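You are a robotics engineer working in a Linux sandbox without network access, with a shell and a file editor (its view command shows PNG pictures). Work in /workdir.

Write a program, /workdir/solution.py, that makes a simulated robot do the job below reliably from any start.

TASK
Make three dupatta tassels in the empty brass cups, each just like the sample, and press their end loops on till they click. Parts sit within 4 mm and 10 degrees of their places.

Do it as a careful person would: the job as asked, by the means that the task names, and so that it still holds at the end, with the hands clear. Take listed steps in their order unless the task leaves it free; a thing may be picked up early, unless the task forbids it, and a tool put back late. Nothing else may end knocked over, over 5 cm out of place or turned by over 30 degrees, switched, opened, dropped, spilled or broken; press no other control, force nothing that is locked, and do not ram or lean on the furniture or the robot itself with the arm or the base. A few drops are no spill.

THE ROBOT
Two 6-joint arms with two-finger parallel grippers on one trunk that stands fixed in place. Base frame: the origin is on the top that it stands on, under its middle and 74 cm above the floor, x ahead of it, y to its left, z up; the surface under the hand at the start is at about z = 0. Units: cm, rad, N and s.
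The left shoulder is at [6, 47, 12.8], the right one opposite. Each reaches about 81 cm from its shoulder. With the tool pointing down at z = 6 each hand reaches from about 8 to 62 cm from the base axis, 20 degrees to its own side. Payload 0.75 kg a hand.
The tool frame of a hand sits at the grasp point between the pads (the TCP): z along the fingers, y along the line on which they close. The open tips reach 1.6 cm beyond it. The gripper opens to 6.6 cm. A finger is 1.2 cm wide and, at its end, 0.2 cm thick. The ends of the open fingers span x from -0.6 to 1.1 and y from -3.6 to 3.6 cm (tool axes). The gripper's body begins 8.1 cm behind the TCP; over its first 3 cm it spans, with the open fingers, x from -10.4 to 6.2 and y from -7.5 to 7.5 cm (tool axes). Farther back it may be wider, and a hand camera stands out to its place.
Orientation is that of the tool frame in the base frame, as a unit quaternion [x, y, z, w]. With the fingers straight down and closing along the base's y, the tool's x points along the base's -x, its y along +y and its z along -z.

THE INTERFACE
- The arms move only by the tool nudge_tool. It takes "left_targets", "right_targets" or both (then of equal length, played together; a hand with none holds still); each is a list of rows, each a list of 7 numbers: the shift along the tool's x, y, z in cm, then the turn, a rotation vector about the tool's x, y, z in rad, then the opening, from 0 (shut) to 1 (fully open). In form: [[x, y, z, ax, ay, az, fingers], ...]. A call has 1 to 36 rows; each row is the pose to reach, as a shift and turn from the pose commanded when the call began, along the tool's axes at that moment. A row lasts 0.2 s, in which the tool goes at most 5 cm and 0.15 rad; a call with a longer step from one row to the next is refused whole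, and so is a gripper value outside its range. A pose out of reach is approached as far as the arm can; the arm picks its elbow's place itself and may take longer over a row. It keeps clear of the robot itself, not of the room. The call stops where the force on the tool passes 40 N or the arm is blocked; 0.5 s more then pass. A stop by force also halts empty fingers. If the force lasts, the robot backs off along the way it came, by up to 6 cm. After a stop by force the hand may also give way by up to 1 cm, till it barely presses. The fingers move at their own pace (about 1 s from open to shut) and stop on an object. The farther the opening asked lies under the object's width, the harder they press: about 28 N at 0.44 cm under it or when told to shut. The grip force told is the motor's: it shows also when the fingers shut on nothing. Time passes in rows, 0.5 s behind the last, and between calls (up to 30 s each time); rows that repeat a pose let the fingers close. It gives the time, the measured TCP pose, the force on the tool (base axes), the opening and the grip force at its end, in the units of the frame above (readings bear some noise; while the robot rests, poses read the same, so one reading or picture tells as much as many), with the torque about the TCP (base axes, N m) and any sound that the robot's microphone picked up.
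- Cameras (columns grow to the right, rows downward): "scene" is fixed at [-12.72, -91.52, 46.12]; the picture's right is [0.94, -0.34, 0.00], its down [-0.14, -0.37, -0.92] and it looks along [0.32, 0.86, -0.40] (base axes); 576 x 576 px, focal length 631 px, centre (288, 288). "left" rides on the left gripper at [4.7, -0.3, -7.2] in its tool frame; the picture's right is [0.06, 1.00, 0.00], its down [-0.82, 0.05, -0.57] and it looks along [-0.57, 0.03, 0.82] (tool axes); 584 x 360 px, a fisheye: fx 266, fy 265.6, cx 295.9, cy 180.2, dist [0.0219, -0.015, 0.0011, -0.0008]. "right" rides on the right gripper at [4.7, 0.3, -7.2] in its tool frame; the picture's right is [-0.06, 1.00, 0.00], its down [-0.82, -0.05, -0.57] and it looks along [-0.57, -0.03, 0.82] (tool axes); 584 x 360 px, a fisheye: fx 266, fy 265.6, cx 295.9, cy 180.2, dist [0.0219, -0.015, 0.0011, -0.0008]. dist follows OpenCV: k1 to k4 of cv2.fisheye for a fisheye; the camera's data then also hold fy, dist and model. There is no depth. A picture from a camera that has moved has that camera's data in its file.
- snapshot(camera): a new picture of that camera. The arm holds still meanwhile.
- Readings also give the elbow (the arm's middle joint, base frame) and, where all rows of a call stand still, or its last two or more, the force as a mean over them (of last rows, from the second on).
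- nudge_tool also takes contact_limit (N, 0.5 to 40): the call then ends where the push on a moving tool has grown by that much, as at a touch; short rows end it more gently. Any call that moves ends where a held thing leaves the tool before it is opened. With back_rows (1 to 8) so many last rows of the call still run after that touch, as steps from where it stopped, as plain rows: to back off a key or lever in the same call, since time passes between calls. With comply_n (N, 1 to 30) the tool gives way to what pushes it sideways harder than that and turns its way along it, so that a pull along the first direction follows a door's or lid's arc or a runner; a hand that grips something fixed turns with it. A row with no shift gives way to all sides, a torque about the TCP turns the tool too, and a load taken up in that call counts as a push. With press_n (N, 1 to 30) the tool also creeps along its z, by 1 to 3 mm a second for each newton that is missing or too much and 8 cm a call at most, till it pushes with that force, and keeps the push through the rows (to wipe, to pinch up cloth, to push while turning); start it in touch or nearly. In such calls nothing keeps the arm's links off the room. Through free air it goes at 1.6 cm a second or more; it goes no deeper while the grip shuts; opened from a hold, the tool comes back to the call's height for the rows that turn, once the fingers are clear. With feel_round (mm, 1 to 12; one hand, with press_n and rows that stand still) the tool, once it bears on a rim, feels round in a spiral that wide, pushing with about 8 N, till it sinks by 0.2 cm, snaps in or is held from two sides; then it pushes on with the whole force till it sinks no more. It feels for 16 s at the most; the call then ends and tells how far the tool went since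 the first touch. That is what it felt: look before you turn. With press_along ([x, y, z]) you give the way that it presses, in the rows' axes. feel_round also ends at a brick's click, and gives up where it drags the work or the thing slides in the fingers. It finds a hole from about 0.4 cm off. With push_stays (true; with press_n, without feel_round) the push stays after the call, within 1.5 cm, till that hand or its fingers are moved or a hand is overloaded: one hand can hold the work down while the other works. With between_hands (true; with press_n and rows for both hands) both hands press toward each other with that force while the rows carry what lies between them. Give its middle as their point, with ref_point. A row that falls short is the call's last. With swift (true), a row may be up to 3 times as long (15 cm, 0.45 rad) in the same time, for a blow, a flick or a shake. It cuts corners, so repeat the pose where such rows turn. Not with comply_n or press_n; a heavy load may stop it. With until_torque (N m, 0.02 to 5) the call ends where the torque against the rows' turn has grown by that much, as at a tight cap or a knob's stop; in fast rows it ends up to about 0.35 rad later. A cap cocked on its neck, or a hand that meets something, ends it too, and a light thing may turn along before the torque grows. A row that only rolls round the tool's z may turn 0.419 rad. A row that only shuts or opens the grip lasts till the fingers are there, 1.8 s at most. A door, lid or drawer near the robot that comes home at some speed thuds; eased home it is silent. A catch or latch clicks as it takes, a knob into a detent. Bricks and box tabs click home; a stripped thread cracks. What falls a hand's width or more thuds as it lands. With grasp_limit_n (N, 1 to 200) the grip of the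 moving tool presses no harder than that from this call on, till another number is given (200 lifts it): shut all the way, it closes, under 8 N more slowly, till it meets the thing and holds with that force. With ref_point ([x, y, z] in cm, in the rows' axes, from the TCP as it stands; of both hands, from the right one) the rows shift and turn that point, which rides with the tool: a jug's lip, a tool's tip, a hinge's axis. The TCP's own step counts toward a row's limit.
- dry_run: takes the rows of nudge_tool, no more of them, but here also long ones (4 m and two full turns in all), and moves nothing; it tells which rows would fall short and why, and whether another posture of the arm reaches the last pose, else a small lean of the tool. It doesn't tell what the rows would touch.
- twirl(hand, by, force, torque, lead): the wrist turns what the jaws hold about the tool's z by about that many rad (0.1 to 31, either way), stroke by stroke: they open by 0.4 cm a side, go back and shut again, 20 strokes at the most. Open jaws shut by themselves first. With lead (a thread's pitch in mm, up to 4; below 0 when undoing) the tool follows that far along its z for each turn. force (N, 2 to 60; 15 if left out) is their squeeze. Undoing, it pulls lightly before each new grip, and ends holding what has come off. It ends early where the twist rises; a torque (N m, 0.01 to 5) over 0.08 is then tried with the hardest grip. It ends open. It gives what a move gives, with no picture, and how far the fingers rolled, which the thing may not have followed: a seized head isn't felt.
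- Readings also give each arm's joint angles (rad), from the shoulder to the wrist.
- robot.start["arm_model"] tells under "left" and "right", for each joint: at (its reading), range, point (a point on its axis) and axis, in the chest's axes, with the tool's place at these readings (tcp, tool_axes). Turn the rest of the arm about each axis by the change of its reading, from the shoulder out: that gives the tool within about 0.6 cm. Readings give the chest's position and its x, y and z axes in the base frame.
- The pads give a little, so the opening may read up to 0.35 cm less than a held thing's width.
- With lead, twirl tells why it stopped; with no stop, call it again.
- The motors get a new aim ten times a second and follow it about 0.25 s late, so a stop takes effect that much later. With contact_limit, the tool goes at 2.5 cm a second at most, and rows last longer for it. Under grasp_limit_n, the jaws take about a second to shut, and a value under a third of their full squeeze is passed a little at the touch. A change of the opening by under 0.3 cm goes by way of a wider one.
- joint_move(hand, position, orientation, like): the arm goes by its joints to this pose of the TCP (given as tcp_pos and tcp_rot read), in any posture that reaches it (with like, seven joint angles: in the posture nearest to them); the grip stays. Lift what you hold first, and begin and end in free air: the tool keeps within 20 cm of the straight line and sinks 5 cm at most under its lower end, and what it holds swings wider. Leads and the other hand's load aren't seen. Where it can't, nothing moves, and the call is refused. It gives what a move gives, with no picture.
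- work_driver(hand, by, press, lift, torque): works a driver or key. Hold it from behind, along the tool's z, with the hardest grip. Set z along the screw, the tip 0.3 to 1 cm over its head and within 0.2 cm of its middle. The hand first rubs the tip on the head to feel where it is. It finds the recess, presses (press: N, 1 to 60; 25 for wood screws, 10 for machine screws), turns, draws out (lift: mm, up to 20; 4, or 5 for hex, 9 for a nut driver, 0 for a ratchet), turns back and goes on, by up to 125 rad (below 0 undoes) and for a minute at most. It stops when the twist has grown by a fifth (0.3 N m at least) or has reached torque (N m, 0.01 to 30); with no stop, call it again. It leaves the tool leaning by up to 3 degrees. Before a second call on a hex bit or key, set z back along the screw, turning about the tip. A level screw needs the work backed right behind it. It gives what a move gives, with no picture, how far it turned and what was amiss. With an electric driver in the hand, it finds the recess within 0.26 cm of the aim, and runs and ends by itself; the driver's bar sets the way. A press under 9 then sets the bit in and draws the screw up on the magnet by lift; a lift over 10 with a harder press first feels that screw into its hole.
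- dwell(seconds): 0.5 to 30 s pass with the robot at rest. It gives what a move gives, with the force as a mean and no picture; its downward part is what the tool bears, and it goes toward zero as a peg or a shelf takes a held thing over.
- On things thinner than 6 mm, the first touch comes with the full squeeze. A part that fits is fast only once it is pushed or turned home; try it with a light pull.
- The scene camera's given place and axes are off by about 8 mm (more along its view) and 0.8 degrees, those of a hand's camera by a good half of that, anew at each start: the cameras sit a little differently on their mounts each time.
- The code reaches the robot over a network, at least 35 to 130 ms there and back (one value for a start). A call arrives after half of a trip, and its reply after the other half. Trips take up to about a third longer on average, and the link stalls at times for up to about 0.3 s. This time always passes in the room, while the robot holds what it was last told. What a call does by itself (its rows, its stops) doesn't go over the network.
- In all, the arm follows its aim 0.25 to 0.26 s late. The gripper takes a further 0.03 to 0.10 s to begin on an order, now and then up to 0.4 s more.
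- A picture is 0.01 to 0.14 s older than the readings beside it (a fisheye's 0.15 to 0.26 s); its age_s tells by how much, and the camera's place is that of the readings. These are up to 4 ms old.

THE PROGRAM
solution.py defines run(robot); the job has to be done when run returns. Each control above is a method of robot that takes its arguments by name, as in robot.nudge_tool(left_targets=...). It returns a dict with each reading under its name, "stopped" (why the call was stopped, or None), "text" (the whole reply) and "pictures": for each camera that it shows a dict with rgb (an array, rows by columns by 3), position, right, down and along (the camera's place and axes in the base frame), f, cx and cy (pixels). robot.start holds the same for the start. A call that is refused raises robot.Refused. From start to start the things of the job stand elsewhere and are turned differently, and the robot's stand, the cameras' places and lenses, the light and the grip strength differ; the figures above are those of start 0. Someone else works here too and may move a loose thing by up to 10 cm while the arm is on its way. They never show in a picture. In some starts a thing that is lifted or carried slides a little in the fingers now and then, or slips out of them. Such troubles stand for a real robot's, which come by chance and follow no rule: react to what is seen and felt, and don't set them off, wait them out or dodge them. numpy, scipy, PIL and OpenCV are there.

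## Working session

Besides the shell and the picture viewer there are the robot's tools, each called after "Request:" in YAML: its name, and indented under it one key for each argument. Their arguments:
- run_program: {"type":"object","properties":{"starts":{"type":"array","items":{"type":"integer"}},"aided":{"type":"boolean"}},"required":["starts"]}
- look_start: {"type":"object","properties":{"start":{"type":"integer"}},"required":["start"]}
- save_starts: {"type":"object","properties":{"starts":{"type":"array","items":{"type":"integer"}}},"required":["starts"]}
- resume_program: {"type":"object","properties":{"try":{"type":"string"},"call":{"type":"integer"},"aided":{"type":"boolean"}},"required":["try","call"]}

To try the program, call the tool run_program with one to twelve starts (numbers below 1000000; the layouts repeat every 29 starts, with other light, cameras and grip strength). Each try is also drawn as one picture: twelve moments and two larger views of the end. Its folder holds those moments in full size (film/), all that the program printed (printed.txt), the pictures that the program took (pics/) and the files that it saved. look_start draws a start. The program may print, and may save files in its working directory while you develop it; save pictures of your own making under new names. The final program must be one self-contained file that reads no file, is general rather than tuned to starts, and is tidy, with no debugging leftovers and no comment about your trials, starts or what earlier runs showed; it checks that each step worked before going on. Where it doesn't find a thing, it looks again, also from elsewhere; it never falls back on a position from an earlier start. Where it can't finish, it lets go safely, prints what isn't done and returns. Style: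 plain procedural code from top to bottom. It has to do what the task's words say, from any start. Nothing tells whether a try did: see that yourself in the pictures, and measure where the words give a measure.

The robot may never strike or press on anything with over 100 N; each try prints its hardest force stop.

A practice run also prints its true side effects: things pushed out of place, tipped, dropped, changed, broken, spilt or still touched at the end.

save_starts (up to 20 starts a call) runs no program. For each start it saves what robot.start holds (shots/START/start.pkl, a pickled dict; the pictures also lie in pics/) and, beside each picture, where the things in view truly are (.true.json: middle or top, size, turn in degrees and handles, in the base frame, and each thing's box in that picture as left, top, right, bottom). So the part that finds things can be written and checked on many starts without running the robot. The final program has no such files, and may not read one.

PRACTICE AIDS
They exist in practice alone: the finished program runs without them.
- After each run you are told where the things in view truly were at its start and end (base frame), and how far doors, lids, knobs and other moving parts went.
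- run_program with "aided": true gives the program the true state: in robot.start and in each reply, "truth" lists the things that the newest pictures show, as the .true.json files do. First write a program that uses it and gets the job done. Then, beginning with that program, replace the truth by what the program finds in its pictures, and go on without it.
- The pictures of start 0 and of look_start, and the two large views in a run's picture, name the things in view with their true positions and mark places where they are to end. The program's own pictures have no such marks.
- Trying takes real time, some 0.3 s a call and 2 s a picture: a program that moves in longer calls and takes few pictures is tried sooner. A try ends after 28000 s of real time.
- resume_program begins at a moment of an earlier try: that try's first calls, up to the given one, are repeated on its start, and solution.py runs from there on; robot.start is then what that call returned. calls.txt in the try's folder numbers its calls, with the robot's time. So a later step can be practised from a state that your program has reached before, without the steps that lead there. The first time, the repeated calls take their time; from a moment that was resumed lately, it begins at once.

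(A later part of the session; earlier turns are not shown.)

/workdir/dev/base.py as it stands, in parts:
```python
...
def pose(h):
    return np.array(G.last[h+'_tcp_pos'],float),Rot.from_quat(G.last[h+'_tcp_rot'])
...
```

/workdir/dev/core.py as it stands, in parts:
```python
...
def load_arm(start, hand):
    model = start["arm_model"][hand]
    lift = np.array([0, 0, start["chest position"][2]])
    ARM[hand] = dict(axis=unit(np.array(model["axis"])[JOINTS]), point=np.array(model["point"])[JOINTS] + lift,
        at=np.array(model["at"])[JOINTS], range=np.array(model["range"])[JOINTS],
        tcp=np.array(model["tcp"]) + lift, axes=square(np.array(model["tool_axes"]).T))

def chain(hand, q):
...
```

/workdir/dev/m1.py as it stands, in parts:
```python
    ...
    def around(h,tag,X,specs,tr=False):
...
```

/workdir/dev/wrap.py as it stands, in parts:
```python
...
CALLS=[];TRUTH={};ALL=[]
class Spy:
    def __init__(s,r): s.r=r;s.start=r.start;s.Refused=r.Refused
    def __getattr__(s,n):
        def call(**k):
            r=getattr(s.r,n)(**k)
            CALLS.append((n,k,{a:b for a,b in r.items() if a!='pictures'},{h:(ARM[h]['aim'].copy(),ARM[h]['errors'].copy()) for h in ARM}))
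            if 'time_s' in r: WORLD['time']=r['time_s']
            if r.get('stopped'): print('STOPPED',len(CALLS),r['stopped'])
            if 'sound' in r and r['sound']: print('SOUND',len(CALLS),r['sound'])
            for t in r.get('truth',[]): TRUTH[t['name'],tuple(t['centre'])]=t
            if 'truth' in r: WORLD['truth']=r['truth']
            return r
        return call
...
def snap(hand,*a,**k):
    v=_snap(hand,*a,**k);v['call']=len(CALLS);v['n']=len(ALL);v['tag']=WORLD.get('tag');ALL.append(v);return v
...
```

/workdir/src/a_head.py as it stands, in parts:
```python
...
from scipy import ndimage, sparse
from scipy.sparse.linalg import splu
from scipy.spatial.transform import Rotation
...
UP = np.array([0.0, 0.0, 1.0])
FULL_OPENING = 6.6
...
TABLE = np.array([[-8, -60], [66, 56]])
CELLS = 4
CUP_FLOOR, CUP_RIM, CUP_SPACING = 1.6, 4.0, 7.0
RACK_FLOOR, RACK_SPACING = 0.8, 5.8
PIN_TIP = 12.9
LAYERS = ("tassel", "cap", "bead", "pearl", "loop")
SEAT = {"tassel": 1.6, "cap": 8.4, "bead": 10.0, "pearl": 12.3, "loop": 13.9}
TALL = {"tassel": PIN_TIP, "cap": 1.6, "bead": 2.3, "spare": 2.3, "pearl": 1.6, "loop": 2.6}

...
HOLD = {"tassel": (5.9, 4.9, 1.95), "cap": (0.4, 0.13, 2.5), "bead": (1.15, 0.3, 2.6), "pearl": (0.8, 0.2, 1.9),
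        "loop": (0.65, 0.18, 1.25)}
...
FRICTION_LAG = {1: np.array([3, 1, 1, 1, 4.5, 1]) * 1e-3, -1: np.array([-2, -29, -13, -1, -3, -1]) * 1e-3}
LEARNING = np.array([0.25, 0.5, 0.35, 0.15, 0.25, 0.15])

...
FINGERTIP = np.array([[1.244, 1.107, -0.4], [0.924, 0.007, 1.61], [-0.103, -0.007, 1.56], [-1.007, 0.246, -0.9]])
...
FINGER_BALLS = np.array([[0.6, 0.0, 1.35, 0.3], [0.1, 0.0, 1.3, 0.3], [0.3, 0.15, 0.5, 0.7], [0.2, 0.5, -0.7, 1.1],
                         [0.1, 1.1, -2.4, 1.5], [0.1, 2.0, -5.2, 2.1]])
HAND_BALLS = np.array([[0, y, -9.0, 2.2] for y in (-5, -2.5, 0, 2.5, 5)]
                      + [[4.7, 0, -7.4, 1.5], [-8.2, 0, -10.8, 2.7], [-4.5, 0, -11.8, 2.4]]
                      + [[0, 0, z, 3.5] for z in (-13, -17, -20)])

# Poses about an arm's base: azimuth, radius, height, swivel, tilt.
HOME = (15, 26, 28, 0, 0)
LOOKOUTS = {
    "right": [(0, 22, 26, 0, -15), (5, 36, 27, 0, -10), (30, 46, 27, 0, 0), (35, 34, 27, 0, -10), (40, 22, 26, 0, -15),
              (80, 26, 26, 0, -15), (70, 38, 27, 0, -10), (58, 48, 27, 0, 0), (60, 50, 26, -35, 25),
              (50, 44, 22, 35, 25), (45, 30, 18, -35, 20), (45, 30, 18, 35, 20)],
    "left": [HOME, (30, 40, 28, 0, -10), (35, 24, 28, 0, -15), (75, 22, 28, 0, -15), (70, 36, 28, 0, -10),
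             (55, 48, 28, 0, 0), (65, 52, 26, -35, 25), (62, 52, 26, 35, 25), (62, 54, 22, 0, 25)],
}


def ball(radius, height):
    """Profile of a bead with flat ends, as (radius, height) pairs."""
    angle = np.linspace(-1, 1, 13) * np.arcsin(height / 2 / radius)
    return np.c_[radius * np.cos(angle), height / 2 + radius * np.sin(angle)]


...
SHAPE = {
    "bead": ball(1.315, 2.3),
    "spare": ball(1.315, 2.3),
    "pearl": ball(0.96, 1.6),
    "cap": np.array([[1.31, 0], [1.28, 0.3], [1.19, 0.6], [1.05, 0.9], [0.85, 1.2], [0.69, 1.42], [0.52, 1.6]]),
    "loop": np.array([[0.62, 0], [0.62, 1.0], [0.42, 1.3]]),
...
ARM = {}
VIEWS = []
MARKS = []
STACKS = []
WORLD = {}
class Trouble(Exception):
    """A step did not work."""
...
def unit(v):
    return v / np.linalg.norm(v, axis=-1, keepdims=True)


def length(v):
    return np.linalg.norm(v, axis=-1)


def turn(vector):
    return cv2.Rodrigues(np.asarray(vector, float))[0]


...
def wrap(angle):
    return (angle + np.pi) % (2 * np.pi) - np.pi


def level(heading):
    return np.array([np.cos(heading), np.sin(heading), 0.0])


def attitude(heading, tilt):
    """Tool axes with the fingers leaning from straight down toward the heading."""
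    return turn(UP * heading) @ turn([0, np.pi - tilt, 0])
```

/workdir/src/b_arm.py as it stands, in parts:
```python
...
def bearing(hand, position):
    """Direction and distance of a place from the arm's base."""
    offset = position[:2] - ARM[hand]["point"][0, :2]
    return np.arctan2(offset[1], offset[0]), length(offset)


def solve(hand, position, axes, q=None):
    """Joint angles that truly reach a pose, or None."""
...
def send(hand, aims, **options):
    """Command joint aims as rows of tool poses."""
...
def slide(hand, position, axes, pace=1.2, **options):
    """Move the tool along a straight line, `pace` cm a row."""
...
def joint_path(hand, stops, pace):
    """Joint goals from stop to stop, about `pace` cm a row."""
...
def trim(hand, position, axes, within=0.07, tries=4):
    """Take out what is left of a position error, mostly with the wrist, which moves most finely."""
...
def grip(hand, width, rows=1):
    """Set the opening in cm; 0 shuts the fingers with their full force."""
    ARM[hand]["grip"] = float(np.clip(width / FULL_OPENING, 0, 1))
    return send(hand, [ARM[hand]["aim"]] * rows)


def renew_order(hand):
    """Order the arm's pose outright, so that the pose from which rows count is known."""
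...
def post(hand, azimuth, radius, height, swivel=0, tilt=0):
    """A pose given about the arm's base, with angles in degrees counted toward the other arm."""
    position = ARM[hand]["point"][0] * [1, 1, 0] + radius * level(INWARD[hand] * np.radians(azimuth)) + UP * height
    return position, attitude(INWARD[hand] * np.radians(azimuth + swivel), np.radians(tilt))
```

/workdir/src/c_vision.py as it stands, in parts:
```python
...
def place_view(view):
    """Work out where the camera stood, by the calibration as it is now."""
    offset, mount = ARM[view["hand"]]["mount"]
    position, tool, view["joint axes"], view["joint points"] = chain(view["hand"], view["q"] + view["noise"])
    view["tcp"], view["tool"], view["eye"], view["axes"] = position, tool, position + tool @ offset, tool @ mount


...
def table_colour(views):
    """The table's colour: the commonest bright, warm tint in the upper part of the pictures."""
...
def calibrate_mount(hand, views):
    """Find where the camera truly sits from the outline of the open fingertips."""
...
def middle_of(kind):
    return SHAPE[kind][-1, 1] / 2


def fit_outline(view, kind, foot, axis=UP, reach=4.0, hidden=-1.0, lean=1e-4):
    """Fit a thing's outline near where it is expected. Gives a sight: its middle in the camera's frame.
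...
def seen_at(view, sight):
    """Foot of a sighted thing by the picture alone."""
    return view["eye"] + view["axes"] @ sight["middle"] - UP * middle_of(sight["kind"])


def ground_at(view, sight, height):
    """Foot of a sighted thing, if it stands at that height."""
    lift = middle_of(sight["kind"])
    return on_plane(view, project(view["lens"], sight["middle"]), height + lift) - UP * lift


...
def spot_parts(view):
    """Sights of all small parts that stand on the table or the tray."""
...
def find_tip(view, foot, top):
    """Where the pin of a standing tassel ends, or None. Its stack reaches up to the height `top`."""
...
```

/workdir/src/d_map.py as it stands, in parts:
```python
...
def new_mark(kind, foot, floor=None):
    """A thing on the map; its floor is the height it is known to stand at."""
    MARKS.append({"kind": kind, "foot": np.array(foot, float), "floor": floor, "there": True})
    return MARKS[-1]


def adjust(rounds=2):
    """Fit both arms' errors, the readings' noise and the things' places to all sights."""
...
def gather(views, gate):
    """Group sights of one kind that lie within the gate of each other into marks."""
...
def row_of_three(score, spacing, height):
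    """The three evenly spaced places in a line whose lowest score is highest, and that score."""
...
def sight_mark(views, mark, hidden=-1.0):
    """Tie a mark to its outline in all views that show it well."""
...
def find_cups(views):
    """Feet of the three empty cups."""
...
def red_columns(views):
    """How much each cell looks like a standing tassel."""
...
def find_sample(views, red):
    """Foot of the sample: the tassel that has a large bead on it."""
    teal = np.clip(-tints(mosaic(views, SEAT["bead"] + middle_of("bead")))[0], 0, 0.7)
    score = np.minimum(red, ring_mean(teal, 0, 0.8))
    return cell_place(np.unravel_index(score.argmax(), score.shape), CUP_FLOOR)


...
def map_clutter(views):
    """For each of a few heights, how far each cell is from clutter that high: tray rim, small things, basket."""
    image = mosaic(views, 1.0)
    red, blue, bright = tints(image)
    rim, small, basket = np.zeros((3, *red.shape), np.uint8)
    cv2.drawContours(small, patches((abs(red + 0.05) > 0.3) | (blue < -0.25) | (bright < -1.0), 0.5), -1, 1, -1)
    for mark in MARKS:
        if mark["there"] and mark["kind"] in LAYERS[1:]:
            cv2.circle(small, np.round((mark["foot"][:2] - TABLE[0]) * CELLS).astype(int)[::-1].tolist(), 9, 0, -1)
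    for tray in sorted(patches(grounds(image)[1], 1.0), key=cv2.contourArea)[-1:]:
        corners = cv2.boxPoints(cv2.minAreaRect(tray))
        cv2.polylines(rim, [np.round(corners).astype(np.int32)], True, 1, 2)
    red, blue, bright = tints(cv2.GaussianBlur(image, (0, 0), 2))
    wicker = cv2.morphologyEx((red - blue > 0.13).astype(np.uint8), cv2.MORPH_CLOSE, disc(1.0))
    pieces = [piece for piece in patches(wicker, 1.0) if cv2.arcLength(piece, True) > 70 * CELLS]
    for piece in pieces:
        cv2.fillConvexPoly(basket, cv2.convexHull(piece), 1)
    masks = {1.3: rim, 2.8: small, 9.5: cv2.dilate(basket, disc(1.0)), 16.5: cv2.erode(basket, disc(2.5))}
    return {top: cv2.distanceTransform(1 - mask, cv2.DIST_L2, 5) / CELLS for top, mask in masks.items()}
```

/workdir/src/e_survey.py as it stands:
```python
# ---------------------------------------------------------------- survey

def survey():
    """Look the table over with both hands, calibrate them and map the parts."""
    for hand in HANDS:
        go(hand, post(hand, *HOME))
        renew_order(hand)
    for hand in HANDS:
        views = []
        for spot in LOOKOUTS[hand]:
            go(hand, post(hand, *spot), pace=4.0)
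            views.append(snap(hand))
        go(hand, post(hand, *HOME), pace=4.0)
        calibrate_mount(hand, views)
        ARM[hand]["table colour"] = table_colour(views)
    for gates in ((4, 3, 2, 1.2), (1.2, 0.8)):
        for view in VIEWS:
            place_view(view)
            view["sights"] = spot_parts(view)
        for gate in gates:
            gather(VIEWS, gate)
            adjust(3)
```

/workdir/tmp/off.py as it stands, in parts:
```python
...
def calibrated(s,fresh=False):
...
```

View /workdir/tmp/a.png

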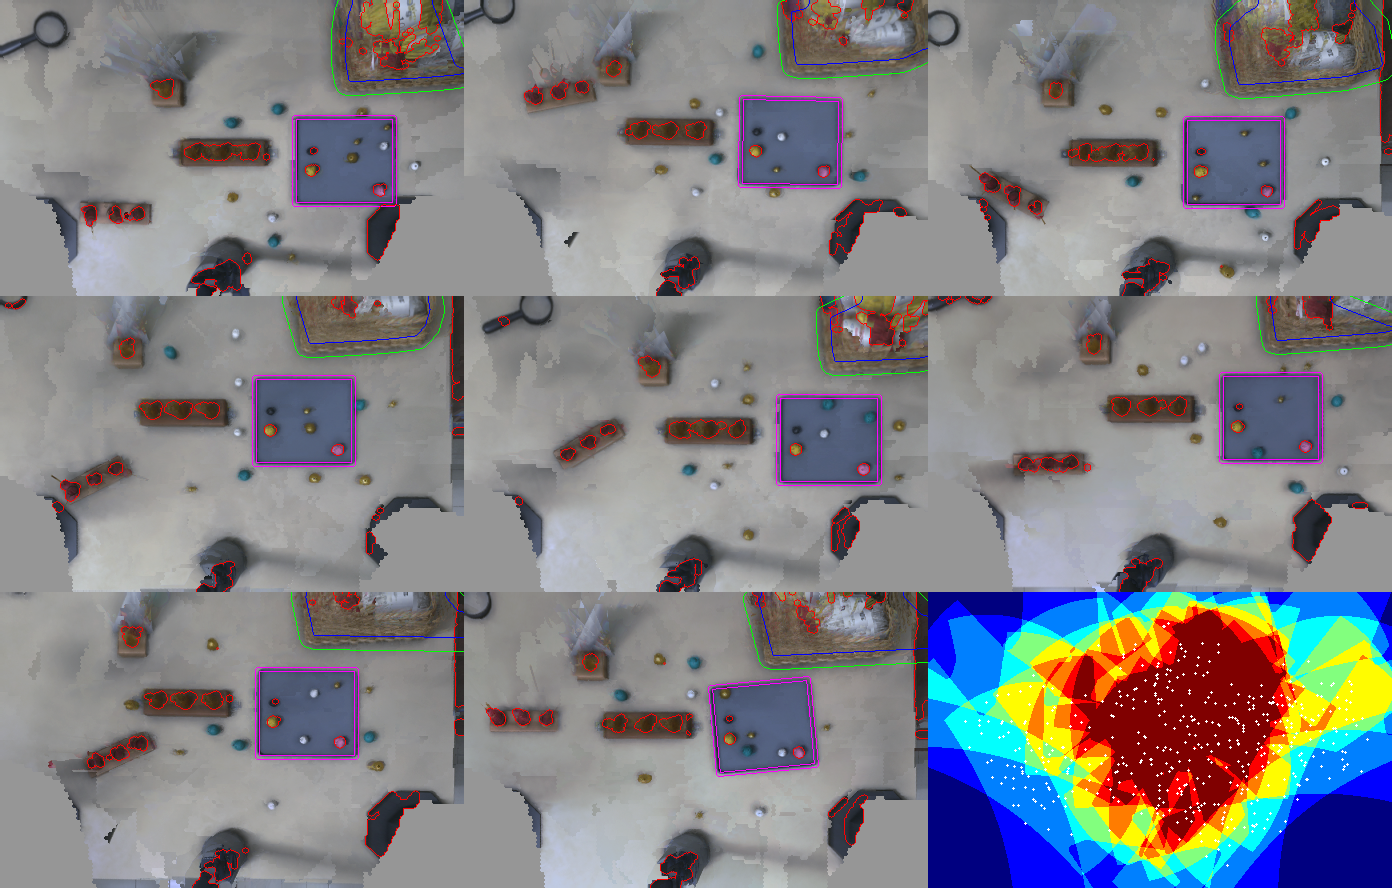

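```bash
cd /workdir; python3 - <<'E'
s=open('src/a_head.py').read()
a=s.index('LOOKOUTS = {');b=s.index('def ball(')
s=s[:a]+'''LOOKOUTS = {
    "right": [(12, 21, 24, 0, -30), (-8, 23, 25, 0, -20), (5, 36, 27, 0, -10), (30, 46, 27, 0, 0), (35, 34, 27, 0, -10),
              (45, 21, 24, 0, -28), (88, 22, 25, 0, -25), (70, 38, 27, 0, -10), (58, 48, 27, 0, 0),
              (60, 50, 26, -35, 25), (50, 44, 22, 35, 25), (45, 30, 18, -35, 20), (45, 30, 18, 35, 20)],
    "left": [HOME, (30, 40, 28, 0, -10), (25, 23, 28, 0, -20), (55, 22, 28, 0, -28), (88, 22, 28, 0, -25),
             (70, 36, 28, 0, -10), (55, 48, 28, 0, 0), (65, 52, 26, -35, 25), (62, 52, 26, 35, 25), (62, 54, 22, 0, 25)],
}
TILTS = np.radians([2, 10, 18, 26, 34, 42])
SWIVELS = np.radians([0, 15, -15, 30, -30, 45, -45, 60, -60, 75, -75, 90, -90, 110, -110])


'''+s[b:]
open('src/a_head.py','w').write(s)
E
git mv -f 2>/dev/null; mv src/e_survey.py src/f_survey.py
cat > src/e_plan.py <<'E'
# ---------------------------------------------------------------- keeping clear

def cylinders(kind, foot):
    """A thing as upright cylinders: x, y, radius, top."""
    if kind == "tassel":
        return [[*foot[:2], 1.25, foot[2] + SHAPE[kind][-1, 1]], [*foot[:2], 0.3, foot[2] + PIN_TIP]]
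    return [[*foot[:2], SHAPE[kind][:, 0].max() + 0.1 * (kind == "loop"), foot[2] + TALL[kind]]]


def obstacles(around=None):
    """All slender things on the map, but for those at one place."""
    things = list(WORLD["fixtures"])
    for mark in MARKS:
        if mark["there"] and (around is None or length(mark["foot"][:2] - around[:2]) > 1):
            things += cylinders(mark["kind"], mark["foot"])
    return np.array(things)


def gaps_to(things, centres):
    """How far points are from the nearest obstacle."""
    cells = np.clip(((centres[..., :2] - TABLE[0]) * CELLS).astype(int), 0, (TABLE[1] - TABLE[0]) * CELLS - 1)
    apart = [length(centres[..., None, :2] - things[:, :2]) - things[:, 2]]
    apart += [distance[cells[..., :1], cells[..., 1:]] for distance in WORLD["clutter"].values()]
    apart, above = np.concatenate(apart, -1), centres[..., 2:] - np.r_[things[:, 3], list(WORLD["clutter"])]
    return np.where(above > 0, np.hypot(np.maximum(apart, 0), above), apart).min(-1)


def clearance(poses, width, things, load=None):
    """For each pose, how near the hand and its load come to an obstacle."""
    finger = FINGER_BALLS + [0, width / 2, 0, 0]
    balls = [finger, finger * [1, -1, 1, 1], HAND_BALLS]
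    if load:
        heights = np.arange(0.6, min(TALL[load["kind"]], 7), 1.2)[:, None]
        balls.append(np.c_[load["foot"] + heights * load["axis"], 0 * heights + 1.4])
    balls = np.vstack(balls)
    centres = np.array([position + balls[:, :3] @ axes.T for position, axes in poses])
    return (gaps_to(things, centres) - balls[:, 3]).min(1)


def raised(hand, q, height):
    """Joint angles of the same attitude higher up, drawn in toward the base where the reach ends."""
    position, axes = chain(hand, q)[:2]
    if position[2] < height:
        for back in range(0, 30, 3):
            above = solve(hand, np.r_[position[:2], height] - back * level(bearing(hand, position)[0]), axes, q)
            if above is not None and above[2] > 0.6:
                return [above]
    return []


def travel(hand, position, axes):
    """Bring the hand to a pose by the shortest of a few ways that keeps clear of everything."""
    arm, things = ARM[hand], obstacles()
    goal = solve(hand, position, axes)
    if goal is None:
        raise Trouble(f"the {hand} hand cannot reach {np.round(position, 1)}")
    middle = solve(hand, *post(hand, np.degrees(arm["q"][0] + goal[0]) / 2, 32, 28, 0, 15))
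    ways = []
    for first in (0, 14, 21, 27):
        for last in (0, 14, 21, 27):
            for between in ([], [middle])[:1 + (first == last)]:
                stops = [arm["q"], *raised(hand, arm["q"], first), *between, *raised(hand, goal, last), goal]
                poses = [chain(hand, q)[:2] for q in joint_path(hand, stops, 2.0)]
                gaps = clearance(poses, arm["width"], things, arm["load"])
                ends = np.minimum(np.arange(len(gaps)), np.arange(len(gaps))[::-1])
                wanted = np.minimum(1.0 + 0.5 * ends, 3.0)
                low = np.maximum(min(8, position[2], poses[0][0][2]) - np.array([p[2] for p, _ in poses]), 0)
                ways.append((20 * (np.maximum(wanted - gaps, 0) ** 2 + low ** 2).sum() + len(gaps), gaps.min(), stops))
    cost, gap, stops = min(ways, key=lambda way: way[0])
    note("travel", hand, round(cost), round(gap, 1), len(stops))
    drive(hand, joint_path(hand, stops, 3.5))


def held(kind, tilt):
    """How a part sits in the fingers: its foot and axis in the tool frame."""
    height, tips, _ = HOLD[kind]
    axis = np.array([-np.sin(tilt), 0, -np.cos(tilt)])
    x = 0.35 + 0.7 * np.sin(tilt) * (kind == "cap")
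    z = FINGERTIP[1, 2] - (height - tips - (FINGERTIP[1, 0] - x) * np.sin(tilt)) / np.cos(tilt)
    return {"kind": kind, "tilt": tilt, "foot": np.array([x, 0, z]) - height * axis, "axis": axis}


def carrying(load, foot, heading):
    """The tool's pose that stands its load upright with the foot at a place."""
    axes = attitude(heading, load["tilt"])
    axes = turn(np.cross(axes @ load["axis"], UP)) @ axes
    return foot - axes @ load["foot"], axes


def stand_off(position, axes):
    """A pose drawn back from a grasp, from which the camera shows the part."""
    return position + 4 * UP - 5 * axes[:, 2], axes


def opening(kind):
    return HOLD[kind][2] + 1.3


def stances(hand, load, foot, rise, things):
    """The headings with which a hand can hold a load at a place and draw it up by `rise`.

    Each comes as (merit, room, heading), the best first."""
    direction, distance = bearing(hand, foot)
    found, width = [], opening(load["kind"])
    for swivel in SWIVELS if distance < 75 else []:
        position, axes = carrying(load, foot, direction + swivel)
        ends = [position + rise * UP, stand_off(position, axes)[0]]
        poses = [(position + t * (end - position), axes) for end in ends for t in (0, 0.12, 0.25, 0.5, 0.75, 1)]
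        room = clearance(poses, width, things).min()
        found.append((min(room, 1.2) + 0.05 * min(room, 3) - 0.25 * abs(swivel), room, direction + swivel, [position] + ends, axes))
    for merit, room, heading, ends, axes in sorted(found, key=lambda stance: -stance[0]):
        q = solve(hand, ends[0], axes)
        reached = [q if q is None else solve(hand, end, axes, q) for end in ends]
        if all(q is not None and q[2] > 0.45 and q[4] > 0.3 for q in reached):
            yield merit, room, heading


def rise_over(kind):
    """How far above its seat a part is held before it is set on."""
    return 4.0 if kind == "tassel" else CUP_FLOOR + PIN_TIP + 2.5 - SEAT[kind]


def best_stances(kind, foot, rise, extra=()):
    """For each hand and tilt that can hold a part at a place, the best stance."""
    things = np.vstack([obstacles(foot), *extra])
    found = {(hand, tilt): next(stances(hand, held(kind, tilt), foot, rise, things), None)
             for hand in HANDS for tilt in TILTS}
    return {way: stance for way, stance in found.items() if stance}


def best_way(takes, gives):
    """Of the hands and tilts that suit both ends of a move, the best, as (merit, room, hand, tilt)."""
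    ways = [(takes[way][0] + gives[way][0] - 1.2 * abs(way[1] - 0.3), min(takes[way][1], gives[way][1]), *way)
            for way in takes if way in gives]
    return max(ways, default=(-9, -9, None, None))


E
cat > src/f_survey.py <<'E'
# ---------------------------------------------------------------- survey

def look_around(hand):
    views = []
    for spot in LOOKOUTS[hand] + [HOME]:
        drive(hand, joint_path(hand, [ARM[hand]["q"], solve(hand, *post(hand, *spot))], 4.0))
        if len(views) < len(LOOKOUTS[hand]):
            views.append(snap(hand))
    return views


def survey():
    """Look the table over with both hands, calibrate them and map everything."""
    for hand in HANDS:
        slide(hand, *post(hand, *HOME), pace=3.0)
        renew_order(hand)
    for hand in HANDS:
        views = look_around(hand)
        calibrate_mount(hand, views)
        ARM[hand]["table colour"] = table_colour(views)
    for gates in ((4, 3, 2, 1.2), (1.2, 0.8)):
        for view in VIEWS:
            place_view(view)
            view["sights"] = spot_parts(view)
        for gate in gates:
            gather(VIEWS, gate)
            adjust(3)
    cups, red = find_cups(VIEWS), red_columns(VIEWS)
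    rack, sample_foot = row_of_three(red, RACK_SPACING, RACK_FLOOR)[1], find_sample(VIEWS, red)
    for foot in cups:
        STACKS.append({"cup": new_mark("cup", foot, CUP_FLOOR), "parts": []})
        sight_mark(VIEWS, STACKS[-1]["cup"])
    for foot in rack:
        sight_mark(VIEWS, new_mark("tassel", foot, RACK_FLOOR), hidden=2.2)
    adjust(3)
    along = unit(cups[2] - cups[0])
    block = [[*(cups[1] + t * along)[:2], 3.3, CUP_FLOOR] for t in np.linspace(-8.5, 8.5, 9)]
    block += [[*(cups[1] + t * along)[:2], 1.5, 1.2] for t in (-12, 12)]
    for mark in MARKS:
        if mark["kind"] in LAYERS[1:] and min(length(mark["foot"][:2] - c[:2]) - c[2] for c in block) < 0:
            mark["there"] = False
    for kind in LAYERS[1:]:
        for mark in [mark for mark in MARKS if mark["kind"] == kind and mark["there"]][3:]:
            mark["there"] = False
    WORLD["fixtures"] = block + TRUNK + [[*place[:2], 2.9, 2.8] for place in np.linspace(rack[0], rack[2], 5)]
    WORLD["fixtures"] += [[sample_foot[0] + x, sample_foot[1] + y, radius, top] for x, y, radius, top in SAMPLE]
    WORLD["clutter"] = map_clutter(VIEWS)


E
python3 - <<'E'
s=open('/workdir/src/a_head.py').read()
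s=s.replace('''
# Poses about an arm''','''
# Upright cylinders (x, y, radius, top): the robot's trunk and bases; the sample with its stand and card.
TRUNK = [[0, 0, 5.8, 12], [-3, 0, 4.5, 60], [6, 47, 10.5, 8], [6, -47, 10.5, 8]]
SAMPLE = [[0.5, 0, 2.0, 17], [0, 0, 4.3, 1.7], [3.8, -2.8, 1.8, 23], [3.8, 0, 1.8, 23], [3.8, 2.8, 1.8, 23]]

# Poses about an arm''')
s=s.replace('"spare": 2.3, "pearl": 1.6, "loop": 2.6}','"spare": 2.3, "pearl": 1.6, "loop": 2.6, "cup": 2.4}')
s=s.replace("LEARNING =","STIFFNESS = np.array([43, 265, 227, 10, 37, 10]) * 100.0\nLEARNING =")
open('/workdir/src/a_head.py','w').write(s)
E
cat > src/g_hands.py <<'E'
# ---------------------------------------------------------------- handling

def locate(view, mark, reach):
    """Find a standing part near its mark and move the mark there. Gives the sight, or None."""
    sight = fit_outline(view, mark["kind"], mark["foot"], reach=reach, hidden=2.2 if mark["kind"] == "tassel" else -1)
    if not sight or sight["match"] < 0.5:
        note("  not located", sight and sight["match"])
        return None
    foot = ground_at(view, sight, mark["floor"])
    note("  located", foot - mark["foot"], "by size", seen_at(view, sight) - foot, "match", round(sight["match"], 2), truth_miss(mark["kind"], foot))
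    mark["foot"] = foot
    return sight


def in_tool(hand, point):
    """A point of the camera's frame in the tool's."""
    offset, mount = ARM[hand]["mount"]
    return offset + mount @ point


def check_load(hand, view):
    """Measure how the load sits in the fingers now."""
    load = ARM[hand]["load"]
    kind, lift = load["kind"], middle_of(load["kind"])
    sight = fit_outline(view, kind, view["tcp"] + view["tool"] @ load["foot"], view["tool"] @ load["axis"], reach=8,
                        lean=0.1 if kind == "tassel" else 1e-4)
    if not sight or sight["match"] < 0.4:
        note("  load not seen", sight and sight["match"])
        return
    middle, eye = load["foot"] + lift * load["axis"], ARM[hand]["mount"][0]
    by_size = in_tool(hand, sight["middle"] * load["scale"])
    if kind == "tassel":
        load["axis"] = ARM[hand]["mount"][1] @ sight["axis"]
        new = by_size
    else:
        new = eye + unit(by_size - eye) * length(middle - eye)
    note("  load", new - middle, "by size", by_size - middle, "axis", load["axis"], "match", round(sight["match"], 2), "width", ARM[hand]["width"], truth_load(hand))
    load["foot"] = new - lift * load["axis"]


def pick(hand, mark, tilt, heading):
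    """Take a part from where it stands and lift it."""
    arm, kind = ARM[hand], mark["kind"]
    load = held(kind, tilt)
    arm["grip"] = opening(kind) / FULL_OPENING
    travel(hand, *stand_off(*carrying(load, mark["foot"], heading)))
    if not locate(snap(hand), mark, 9):
        raise Trouble(f"the {kind} is not where it was")
    slide(hand, *carrying(load, mark["foot"] + 0.4 * UP, heading), pace=2.0)
    slide(hand, *carrying(load, mark["foot"], heading), settle=1)
    trim(hand, *carrying(load, mark["foot"], heading), within=0.12, tries=2)
    view = snap(hand)
    sight = locate(view, mark, 6)
    if not sight:
        raise Trouble(f"the {kind} is not between the fingers")
    reply = grip(hand, 0)
    position, axes = pose(hand)
    load["scale"] = length(mark["foot"] + middle_of(kind) * UP - view["eye"]) / length(sight["middle"])
    note("  gripped", arm["width"], reply[hand + "_finger_force"], "off", axes.T @ (mark["foot"] - position) - load["foot"], "moved", position - view["tcp"])
    load["foot"], load["axis"] = axes.T @ (mark["foot"] - position), axes.T @ UP
    load["foot"][1] = -HOLD[kind][0] * load["axis"][1]
    arm["load"], mark["there"] = load, False
    slide(hand, position + 3.5 * UP, axes, pace=1.5)
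    check_load(hand, snap(hand))


def load_foot(hand):
    position, axes = pose(hand)
    return position + axes @ ARM[hand]["load"]["foot"]


def release(hand):
    """Open the fingers and draw back."""
    arm = ARM[hand]
    grip(hand, opening(arm["load"]["kind"]))
    arm["load"] = None
    slide(hand, *stand_off(*pose(hand)), pace=2.0)


def lower(hand, foot, heading, pace=0.8):
    """Lower the load to a place. Gives how far above it the load has stayed."""
    reply = slide(hand, *carrying(ARM[hand]["load"], foot, heading), pace=pace, learn=False)
    note("  lowered", load_foot(hand) - foot, reply[hand + "_force"], ARM[hand]["width"], truth_load(hand))
    return load_foot(hand)[2] - foot[2]


def hover(hand, foot, heading):
    """Hold the load exactly at a place."""
    goal = carrying(ARM[hand]["load"], foot, heading)
    slide(hand, *goal)
    trim(hand, *goal)
    note("  hover", load_foot(hand) - foot)


def put_down(hand, foot, heading):
    """Stand the load on the table."""
    kind = ARM[hand]["load"]["kind"]
    travel(hand, *carrying(ARM[hand]["load"], foot + 3.5 * UP, heading))
    check_load(hand, snap(hand))
    lower(hand, foot + 0.5 * UP, heading, pace=1.5)
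    lower(hand, foot - 0.05 * UP, heading)
    release(hand)
    mark = new_mark(kind, foot, foot[2])
    locate(snap(hand), mark, 9)


def seat_tassel(hand, stack, heading):
    """Stand the held tassel in a cup."""
    foot = stack["cup"]["foot"]
    travel(hand, *carrying(ARM[hand]["load"], foot + rise_over("tassel") * UP, heading))
    check_load(hand, snap(hand))
    hover(hand, foot + (CUP_RIM - CUP_FLOOR + 0.4) * UP, heading)
    lower(hand, foot + 1.5 * UP, heading)
    lower(hand, foot - 0.05 * UP, heading)
    release(hand)
    stack["parts"].append(new_mark("tassel", foot, CUP_FLOOR))
    view = snap(hand)
    locate(view, stack["parts"][0], 6)
    tip = find_tip(view, foot, SEAT["cap"])
    note("  tip", tip if tip is None else tip - foot, WORLD["tip debug"][:4])


def press(hand, foot, heading):
    """Push the held loop home, harder and harder, till it clicks."""
    arm = ARM[hand]
    goal = solve(hand, *carrying(arm["load"], foot, heading), arm["q"])
    position, _, axes, points = chain(hand, goal)
    torque = np.cross(axes, foot - points) @ -UP
    for force in (3, 6, 10, 14, 18, 23, 28):
        lag = np.where(abs(torque) > 1, np.where(torque > 0, arm["lag"][1], arm["lag"][-1]), 0)
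        reply = send(hand, [goal + lag + force * torque / STIFFNESS] * 2)
        note("  press", force, load_foot(hand) - foot, reply[hand + "_force"], arm["width"], reply["text"][-150:] if "click" in reply["text"] else "", truth_load(hand))
        if "click" in reply["text"]:
            break
    send(hand, [goal] * 2)


def thread(hand, stack, heading):
    """Set the held part on a tassel's pin."""
    kind, foot = ARM[hand]["load"]["kind"], stack["cup"]["foot"]
    seat = np.r_[foot[:2], SEAT[kind]]
    for attempt in range(3):
        look = carrying(ARM[hand]["load"], seat + rise_over(kind) * UP + 1.0 * level(heading), heading)
        slide(hand, *look) if attempt else travel(hand, *look)
        view = snap(hand)
        check_load(hand, view)
        tip = find_tip(view, foot, SEAT[kind])
        below = dict(stack["parts"][-1])
        locate(view, below, 6)
        note("  tip", tip if tip is None else tip - foot, WORLD["tip debug"][:4], "below", below["foot"] - foot, truth_miss("tassel", foot))
        if tip is None:
            tip = below["foot"]
        tip[2] = foot[2] + PIN_TIP
        hover(hand, tip + 0.35 * UP, heading)
        snap(hand)
        if kind == "loop":
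            lower(hand, tip - 0.25 * UP, heading, pace=0.3)
            press(hand, np.r_[tip[:2], seat[2]], heading)
            break
        if lower(hand, tip - 0.8 * UP, heading, pace=0.4) < 0.35:
            snap(hand)
            lower(hand, np.r_[tip[:2], seat[2] + 0.05], heading)
            break
        snap(hand)
        slide(hand, *carrying(ARM[hand]["load"], tip + 1.0 * UP, heading))
    release(hand)
    stack["parts"].append(new_mark(kind, seat, seat[2]))
    locate(snap(hand), stack["parts"][-1], 6)


E
cat > src/h_job.py <<'E'
# ---------------------------------------------------------------- the job

def loose(kind):
    placed = [id(part) for stack in STACKS for part in stack["parts"]]
    return [mark for mark in MARKS if mark["kind"] == kind and mark["there"] and id(mark) not in placed]


def seat_of(stack, kind):
    return np.r_[stack["cup"]["foot"][:2], SEAT[kind]]


def use(hand):
    """Send the other hand out of the way."""
    other = HANDS[hand == "left"]
    if length(pose(other)[0] - post(other, *HOME)[0]) > 3:
        travel(other, *post(other, *HOME))


def free_spots(extra):
    """Open places on the table between the arms, the roomiest first."""
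    spots = np.mgrid[12:50:3, -36:37:3, :1].reshape(3, -1).T + [0, 0, 0.0]
    things = np.vstack([obstacles(), *extra])
    low, high = gaps_to(things, spots + 0.5 * UP), gaps_to(things, spots + 9 * UP)
    merit = np.minimum(low, 5) + 0.5 * np.minimum(high, 12) - 0.12 * length(spots - [24, 0, 0])
    return [spots[k] for k in np.argsort(-merit) if low[k] > 3 and not on_tray(spots[k])][:25]


def relay(mark, gives, extra=()):
    """Move a part to an open place from which it can be set on."""
    kind, options = mark["kind"], []
    takes = best_stances(kind, mark["foot"], 3.5)
    for spot in free_spots(extra):
        there = best_stances(kind, spot, 3.5, extra)
        first, second = best_way(takes, there), best_way(there, gives)
        options.append((first[0] + second[0], first, spot, there))
        if first[1] > min(0.8, max(stance[1] for stance in takes.values()) - 0.2) and second[1] > 0.8:
            break
    _, (_, room, hand, tilt), spot, there = max(options, key=lambda option: option[0])
    note("RELAY", kind, mark["foot"], "to", spot, hand, round(np.degrees(tilt)), "room", round(room, 1))
    use(hand)
    pick(hand, mark, tilt, takes[hand, tilt][2])
    put_down(hand, spot, there[hand, tilt][2])


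def clear_the_cups():
    """Move away the parts that the standing tassels would hem in."""
    tassels = [cylinders("tassel", stack["cup"]["foot"]) for stack in STACKS]
    for kind in LAYERS[1:]:
        for mark in loose(kind):
            if min(length(mark["foot"] - stack["cup"]["foot"]) for stack in STACKS) < 13:
                later, now = (max((stance[1] for stance in best_stances(kind, mark["foot"], 3.5, extra).values()), default=-9)
                              for extra in (tassels, ()))
                if later < min(0.6, now - 0.3):
                    relay(mark, best_stances(kind, seat_of(STACKS[1], kind), rise_over(kind)), tassels)


def add_part(kind):
    """Bring one more part of a kind onto a stack that lacks it, or at least nearer."""
    stacks = [stack for stack in STACKS if len(stack["parts"]) == LAYERS.index(kind)]
    parts = loose(kind)
    if not parts:
        raise Trouble(f"no {kind} is to be seen")
    takes = [best_stances(kind, part["foot"], 3.5) for part in parts]
    gives = [best_stances(kind, seat_of(stack, kind), rise_over(kind)) for stack in stacks]
    ways = [[best_way(take, give) for give in gives] for take in takes]
    pairs = list(zip(*linear_sum_assignment([[-max(way[0], -1) for way in row] for row in ways])))
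    if kind == "tassel":
        far = np.argmax([bearing("left", stack["cup"]["foot"])[1] for stack in stacks])
        pairs = [(part, far) for part in range(len(parts))]
    part, stack = max(pairs, key=lambda pair: ways[pair[0]][pair[1]][0])
    _, room, hand, tilt = ways[part][stack]
    if room < min(0.4, max(stance[1] for stance in takes[part].values()) - 0.3, max(stance[1] for stance in gives[stack].values()) - 0.3):
        return relay(parts[part], gives[stack])
    note("MOVE", kind, parts[part]["foot"], "to", stacks[stack]["cup"]["foot"], hand, round(np.degrees(tilt)), "rooms", round(takes[part][hand, tilt][1], 1), round(gives[stack][hand, tilt][1], 1), "headings", np.degrees([takes[part][hand, tilt][2], gives[stack][hand, tilt][2]]), WORLD["time"])
    use(hand)
    pick(hand, parts[part], tilt, takes[part][hand, tilt][2])
    (seat_tassel if kind == "tassel" else thread)(hand, stacks[stack], gives[stack][hand, tilt][2])


E
python3 - <<'E'
s=open('/workdir/src/a_head.py').read()
s=s.replace("from scipy.sparse.linalg","from scipy.optimize import linear_sum_assignment\nfrom scipy.sparse.linalg")
open('/workdir/src/a_head.py','w').write(s)
s=open('/workdir/src/d_map.py').read()
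s=s.replace('''        corners = cv2.boxPoints(cv2.minAreaRect(tray))
        cv2.polylines(rim, [np.round(corners).astype(np.int32)], True, 1, 2)
''','''        WORLD["tray"] = cv2.boxPoints(cv2.minAreaRect(tray))
        cv2.polylines(rim, [np.round(WORLD["tray"]).astype(np.int32)], True, 1, 2)
''')
s+='''def on_tray(place):
    cell = (place[:2] - TABLE[0]) * CELLS
    return "tray" in WORLD and cv2.pointPolygonTest(WORLD["tray"], cell[::-1].tolist(), False) > 0


'''
open('/workdir/src/d_map.py','w').write(s)
E
cat >> dev/wrap.py <<'E'
NAME={'bead':'large bead','pearl':'pearl bead','cap':'bell cap','loop':'end loop','spare':'spare bead','tassel':'silk tassel'}
def note(*a): print(*a) if a[0][0]==' ' or a[0]=='travel' else print(*a,'call',len(CALLS),'pic',len(ALL))
def truth_near(kind,p):
    T=[t for t in WORLD.get('truth',[]) if t['name']==NAME[kind]]
    return min(T,key=lambda t:length(np.array(t['centre'])-p)) if T else None
def truth_miss(kind,foot):
    t=truth_near(kind,foot)
    return f"| truth-est {np.r_[t['centre'][:2],t['foot_top_z'][0]]-foot} tilt {t['tilt']}" if t else ''
def truth_load(hand): return truth_miss(ARM[hand]['load']['kind'],load_foot(hand))
E
cat > dev/m2.py <<'E'
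def main(robot):
    WORLD['robot']=robot
    for h in HANDS: load_arm(h,robot.start)
    survey()
    print([(m['kind'],m.get('count'),m['foot']) for m in MARKS if m['there']])
    clear_the_cups()
    for kind in LAYERS:
        while any(len(s['parts'])==LAYERS.index(kind) for s in STACKS): add_part(kind)
    for h in HANDS: travel(h,*post(h,*HOME))
E
cat > tmp/t6.py <<'E'
# dry test of planning on a logged survey with an ideal robot
from off import *
import traceback
exec(open('/workdir/dev/wrap.py').read().split("NAME={")[0].split('class Spy')[0]);CALLS=[];ALL=[]
def note(*a):
    if a[0]!='travel' or a[3]<.8: print(*a)
for s in sys.argv[1:]:
    T,g=calibrated(s);STACKS.clear();WORLD['time']=0;print('=====',s)
    src=open('/workdir/src/f_survey.py').read();body=src[src.index('    cups, red = find_cups'):]
    gather(VIEWS,.8);exec('def rest():\n'+body);rest()
    def drive(hand,goals,**k): ARM[hand]['q']=goals[-1];WORLD['time']+=.2*len(goals)
    def pick(hand,mark,tilt,heading):
        load=held(mark['kind'],tilt);ARM[hand]['width']=opening(mark['kind'])
        travel(hand,*stand_off(*carrying(load,mark['foot'],heading)));mark['there']=False
        ARM[hand]['q']=solve(hand,*carrying(load,mark['foot']+3.5*UP,heading));ARM[hand]['load']=load;ARM[hand]['width']=HOLD[mark['kind']][2]
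    def put(hand,foot,rise,heading):
        load=ARM[hand]['load'];travel(hand,*carrying(load,foot+rise*UP,heading))
        ARM[hand]['q']=solve(hand,*stand_off(*carrying(load,foot,heading)));ARM[hand]['load']=None;return new_mark(load['kind'],foot,foot[2])
    def put_down(hand,foot,heading): put(hand,foot,3.5,heading)
    def thread(hand,stack,heading): k=ARM[hand]['load']['kind'];stack['parts'].append(put(hand,seat_of(stack,k),rise_over(k),heading))
    seat_tassel=thread
    for h in HANDS: ARM[h].update(q=solve(h,*post(h,*HOME)),load=None)
    t=time.time()
    try:
        clear_the_cups()
        for kind in LAYERS:
            for i in range(7):
                if any(len(s['parts'])==LAYERS.index(kind) for s in STACKS): add_part(kind)
    except Exception: traceback.print_exc(limit=-2)
    print('cpu',time.time()-t)
E
cd tmp; time python3 t6.py 22 15 2 2>&1 | cut -c1-150
```

```text
Traceback (most recent call last):
  File "/workdir/tmp/t6.py", line 28, in <module>
    if any(len(s['parts'])==LAYERS.index(kind) for s in STACKS): add_part(kind)
                                                                 ~~~~~~~~^^^^^^
  File "<string>", line 1290, in add_part
NameError: name 'note' is not defined. Did you mean: 'None'?
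Traceback (most recent call last):
  File "/workdir/tmp/t6.py", line 28, in <module>
    if any(len(s['parts'])==LAYERS.index(kind) for s in STACKS): add_part(kind)
                                                                 ~~~~~~~~^^^^^^
  File "<string>", line 1290, in add_part
NameError: name 'note' is not defined. Did you mean: 'None'?
Traceback (most recent call last):
  File "/workdir/tmp/t6.py", line 28, in <module>
    if any(len(s['parts'])==LAYERS.index(kind) for s in STACKS): add_part(kind)
                                                                 ~~~~~~~~^^^^^^
  File "<string>", line 1290, in add_part
NameError: name 'note' is not defined. Did you mean: 'None'?
===== 22
cpu 8.036261558532715
===== 15
cpu 5.803096294403076
===== 2
cpu 5.889963388442993
real	0m32.820s
user	0m33.729s
sys	0m1.328s
```

```bash
cd /workdir/tmp; sed -i "s/^from off import \*/exec(open('off.py').read())/" t6.py; time python3 t6.py 22 15 2>&1 | cut -c1-150
```

```text
===== 22
MOVE tassel [33.77 46.91  0.8 ] to [32.67  3.04  1.63] left 18 rooms 1.3 3.7 headings [-15.18 -58.76] 0
MOVE tassel [33.79 41.11  0.8 ] to [32.66 10.07  1.61] left 18 rooms 1.9 3.7 headings [-26.97 -54.17] 6.000000000000001
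MOVE tassel [33.78 35.3   0.8 ] to [32.61 17.07  1.64] left 18 rooms 2.9 3.7 headings [-22.84 -48.36] 13.000000000000002
MOVE cap [49.62  7.31 -0.04] to [32.61 17.07  1.64] left 18 rooms 3.2 4.1 headings [-42.3  -48.36] 17.000000000000004
MOVE cap [19.26 10.98 -0.05] to [32.66 10.07  1.61] left 18 rooms 6.3 1.8 headings [-69.79 -54.17] 20.600000000000005
MOVE cap [40.73 -9.31  0.36] to [32.67  3.04  1.63] right 18 rooms 0.4 4.3 headings [17.34 61.94] 24.000000000000004
MOVE bead [48.14 -1.62  0.01] to [32.61 17.07  1.64] left 18 rooms 3.6 4.0 headings [-49.09 -48.36] 31.400000000000006
MOVE bead [ 26.12 -14.91   0.41] to [32.67  3.04  1.63] right 18 rooms 1.7 4.5 headings [27.91 61.94] 40.40000000000001
MOVE bead [40.01 16.67 -0.  ] to [32.66 10.07  1.61] left 10 rooms 0.8 3.2 headings [-41.73 -54.17] 47.000000000000014
MOVE pearl [ 10.78 -18.01   0.02] to [32.61 17.07  1.64] left 18 rooms 6.6 4.3 headings [-85.79 -48.36] 54.40000000000001
MOVE pearl [40.55 -0.86  0.02] to [32.66 10.07  1.61] left 18 rooms 1.2 3.4 headings [-54.18 -54.17] 60.80000000000001
MOVE pearl [ 25.82 -23.6    0.39] to [32.67  3.04  1.63] right 18 rooms 1.2 4.6 headings [79.73 61.94] 64.4
MOVE loop [ 32.1  -34.69   0.  ] to [32.67  3.04  1.63] right 18 rooms 1.3 5.1 headings [40.24 61.94] 72.2
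MOVE loop [ 30.17 -15.89   0.41] to [32.61 17.07  1.64] left 26 rooms 1.8 4.9 headings [-68.98 -48.36] 78.4
MOVE loop [10.06 -2.84 -0.  ] to [32.66 10.07  1.61] right 26 rooms 1.5 3.0 headings [99.75 64.96] 89.20000000000002
cpu 50.870492935180664
===== 15
MOVE tassel [22.94 31.98  0.8 ] to [38.19  2.19  1.63] left 18 rooms 2.9 3.7 headings [-41.56 -54.31] 0
MOVE tassel [25.42 26.76  0.8 ] to [38.3   9.23  1.62] left 18 rooms 2.9 3.7 headings [-46.18 -49.46] 5.2
MOVE tassel [27.82 21.48  0.79] to [38.39 16.19  1.63] left 18 rooms 2.9 3.5 headings [-49.48 -43.57] 10.4
MOVE cap [ 22.41 -38.77  -0.01] to [38.19  2.19  1.63] right 18 rooms 1.3 4.4 headings [71.63 56.8 ] 12.8
MOVE cap [37.95 23.49 -0.02] to [38.39 16.19  1.63] left 26 rooms 0.9 3.9 headings [-81.35 -43.57] 20.800000000000004
MOVE cap [53.39  3.   -0.03] to [38.3   9.23  1.62] right 42 rooms 1.1 1.0 headings [46.53 15.12] 30.000000000000004
MOVE bead [27.64 -3.84 -0.01] to [38.39 16.19  1.63] left 18 rooms 2.5 3.9 headings [-66.94 -43.57] 38.60000000000001
MOVE bead [31.45  2.64 -0.01] to [38.3   9.23  1.62] left 18 rooms 1.3 2.1 headings [-45.16 -49.46] 48.60000000000001
MOVE bead [ 29.61 -36.26   0.  ] to [38.19  2.19  1.63] right 18 rooms 1.4 4.0 headings [69.45 56.8 ] 52.400000000000006
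MOVE pearl [ 12.54 -12.     0.01] to [38.39 16.19  1.63] left 18 rooms 3.9 4.1 headings [-83.67 -43.57] 60.60000000000001
MOVE pearl [ 28.98 -20.05   0.4 ] to [38.19  2.19  1.63] right 18 rooms 1.7 4.5 headings [49.54 56.8 ] 71.60000000000001
MOVE pearl [ 40.55 -22.56   0.4 ] to [38.3   9.23  1.62] right 34 rooms 2.7 2.7 headings [ 5.27 60.12] 78.60000000000001
MOVE loop [25.88 11.15  0.01] to [38.39 16.19  1.63] left 18 rooms 4.1 4.7 headings [-60.99 -43.57] 84.60000000000001
MOVE loop [ 42.67 -28.29   0.41] to [38.19  2.19  1.63] right 18 rooms 2.1 5.0 headings [27.03 56.8 ] 92.40000000000002
MOVE loop [ 41.68 -36.29   0.  ] to [38.3   9.23  1.62] right 34 rooms 1.6 2.1 headings [46.71 60.12] 98.80000000000001
cpu 51.680129528045654
real	1m50.180s
user	1m51.166s
sys	0m0.609s
```

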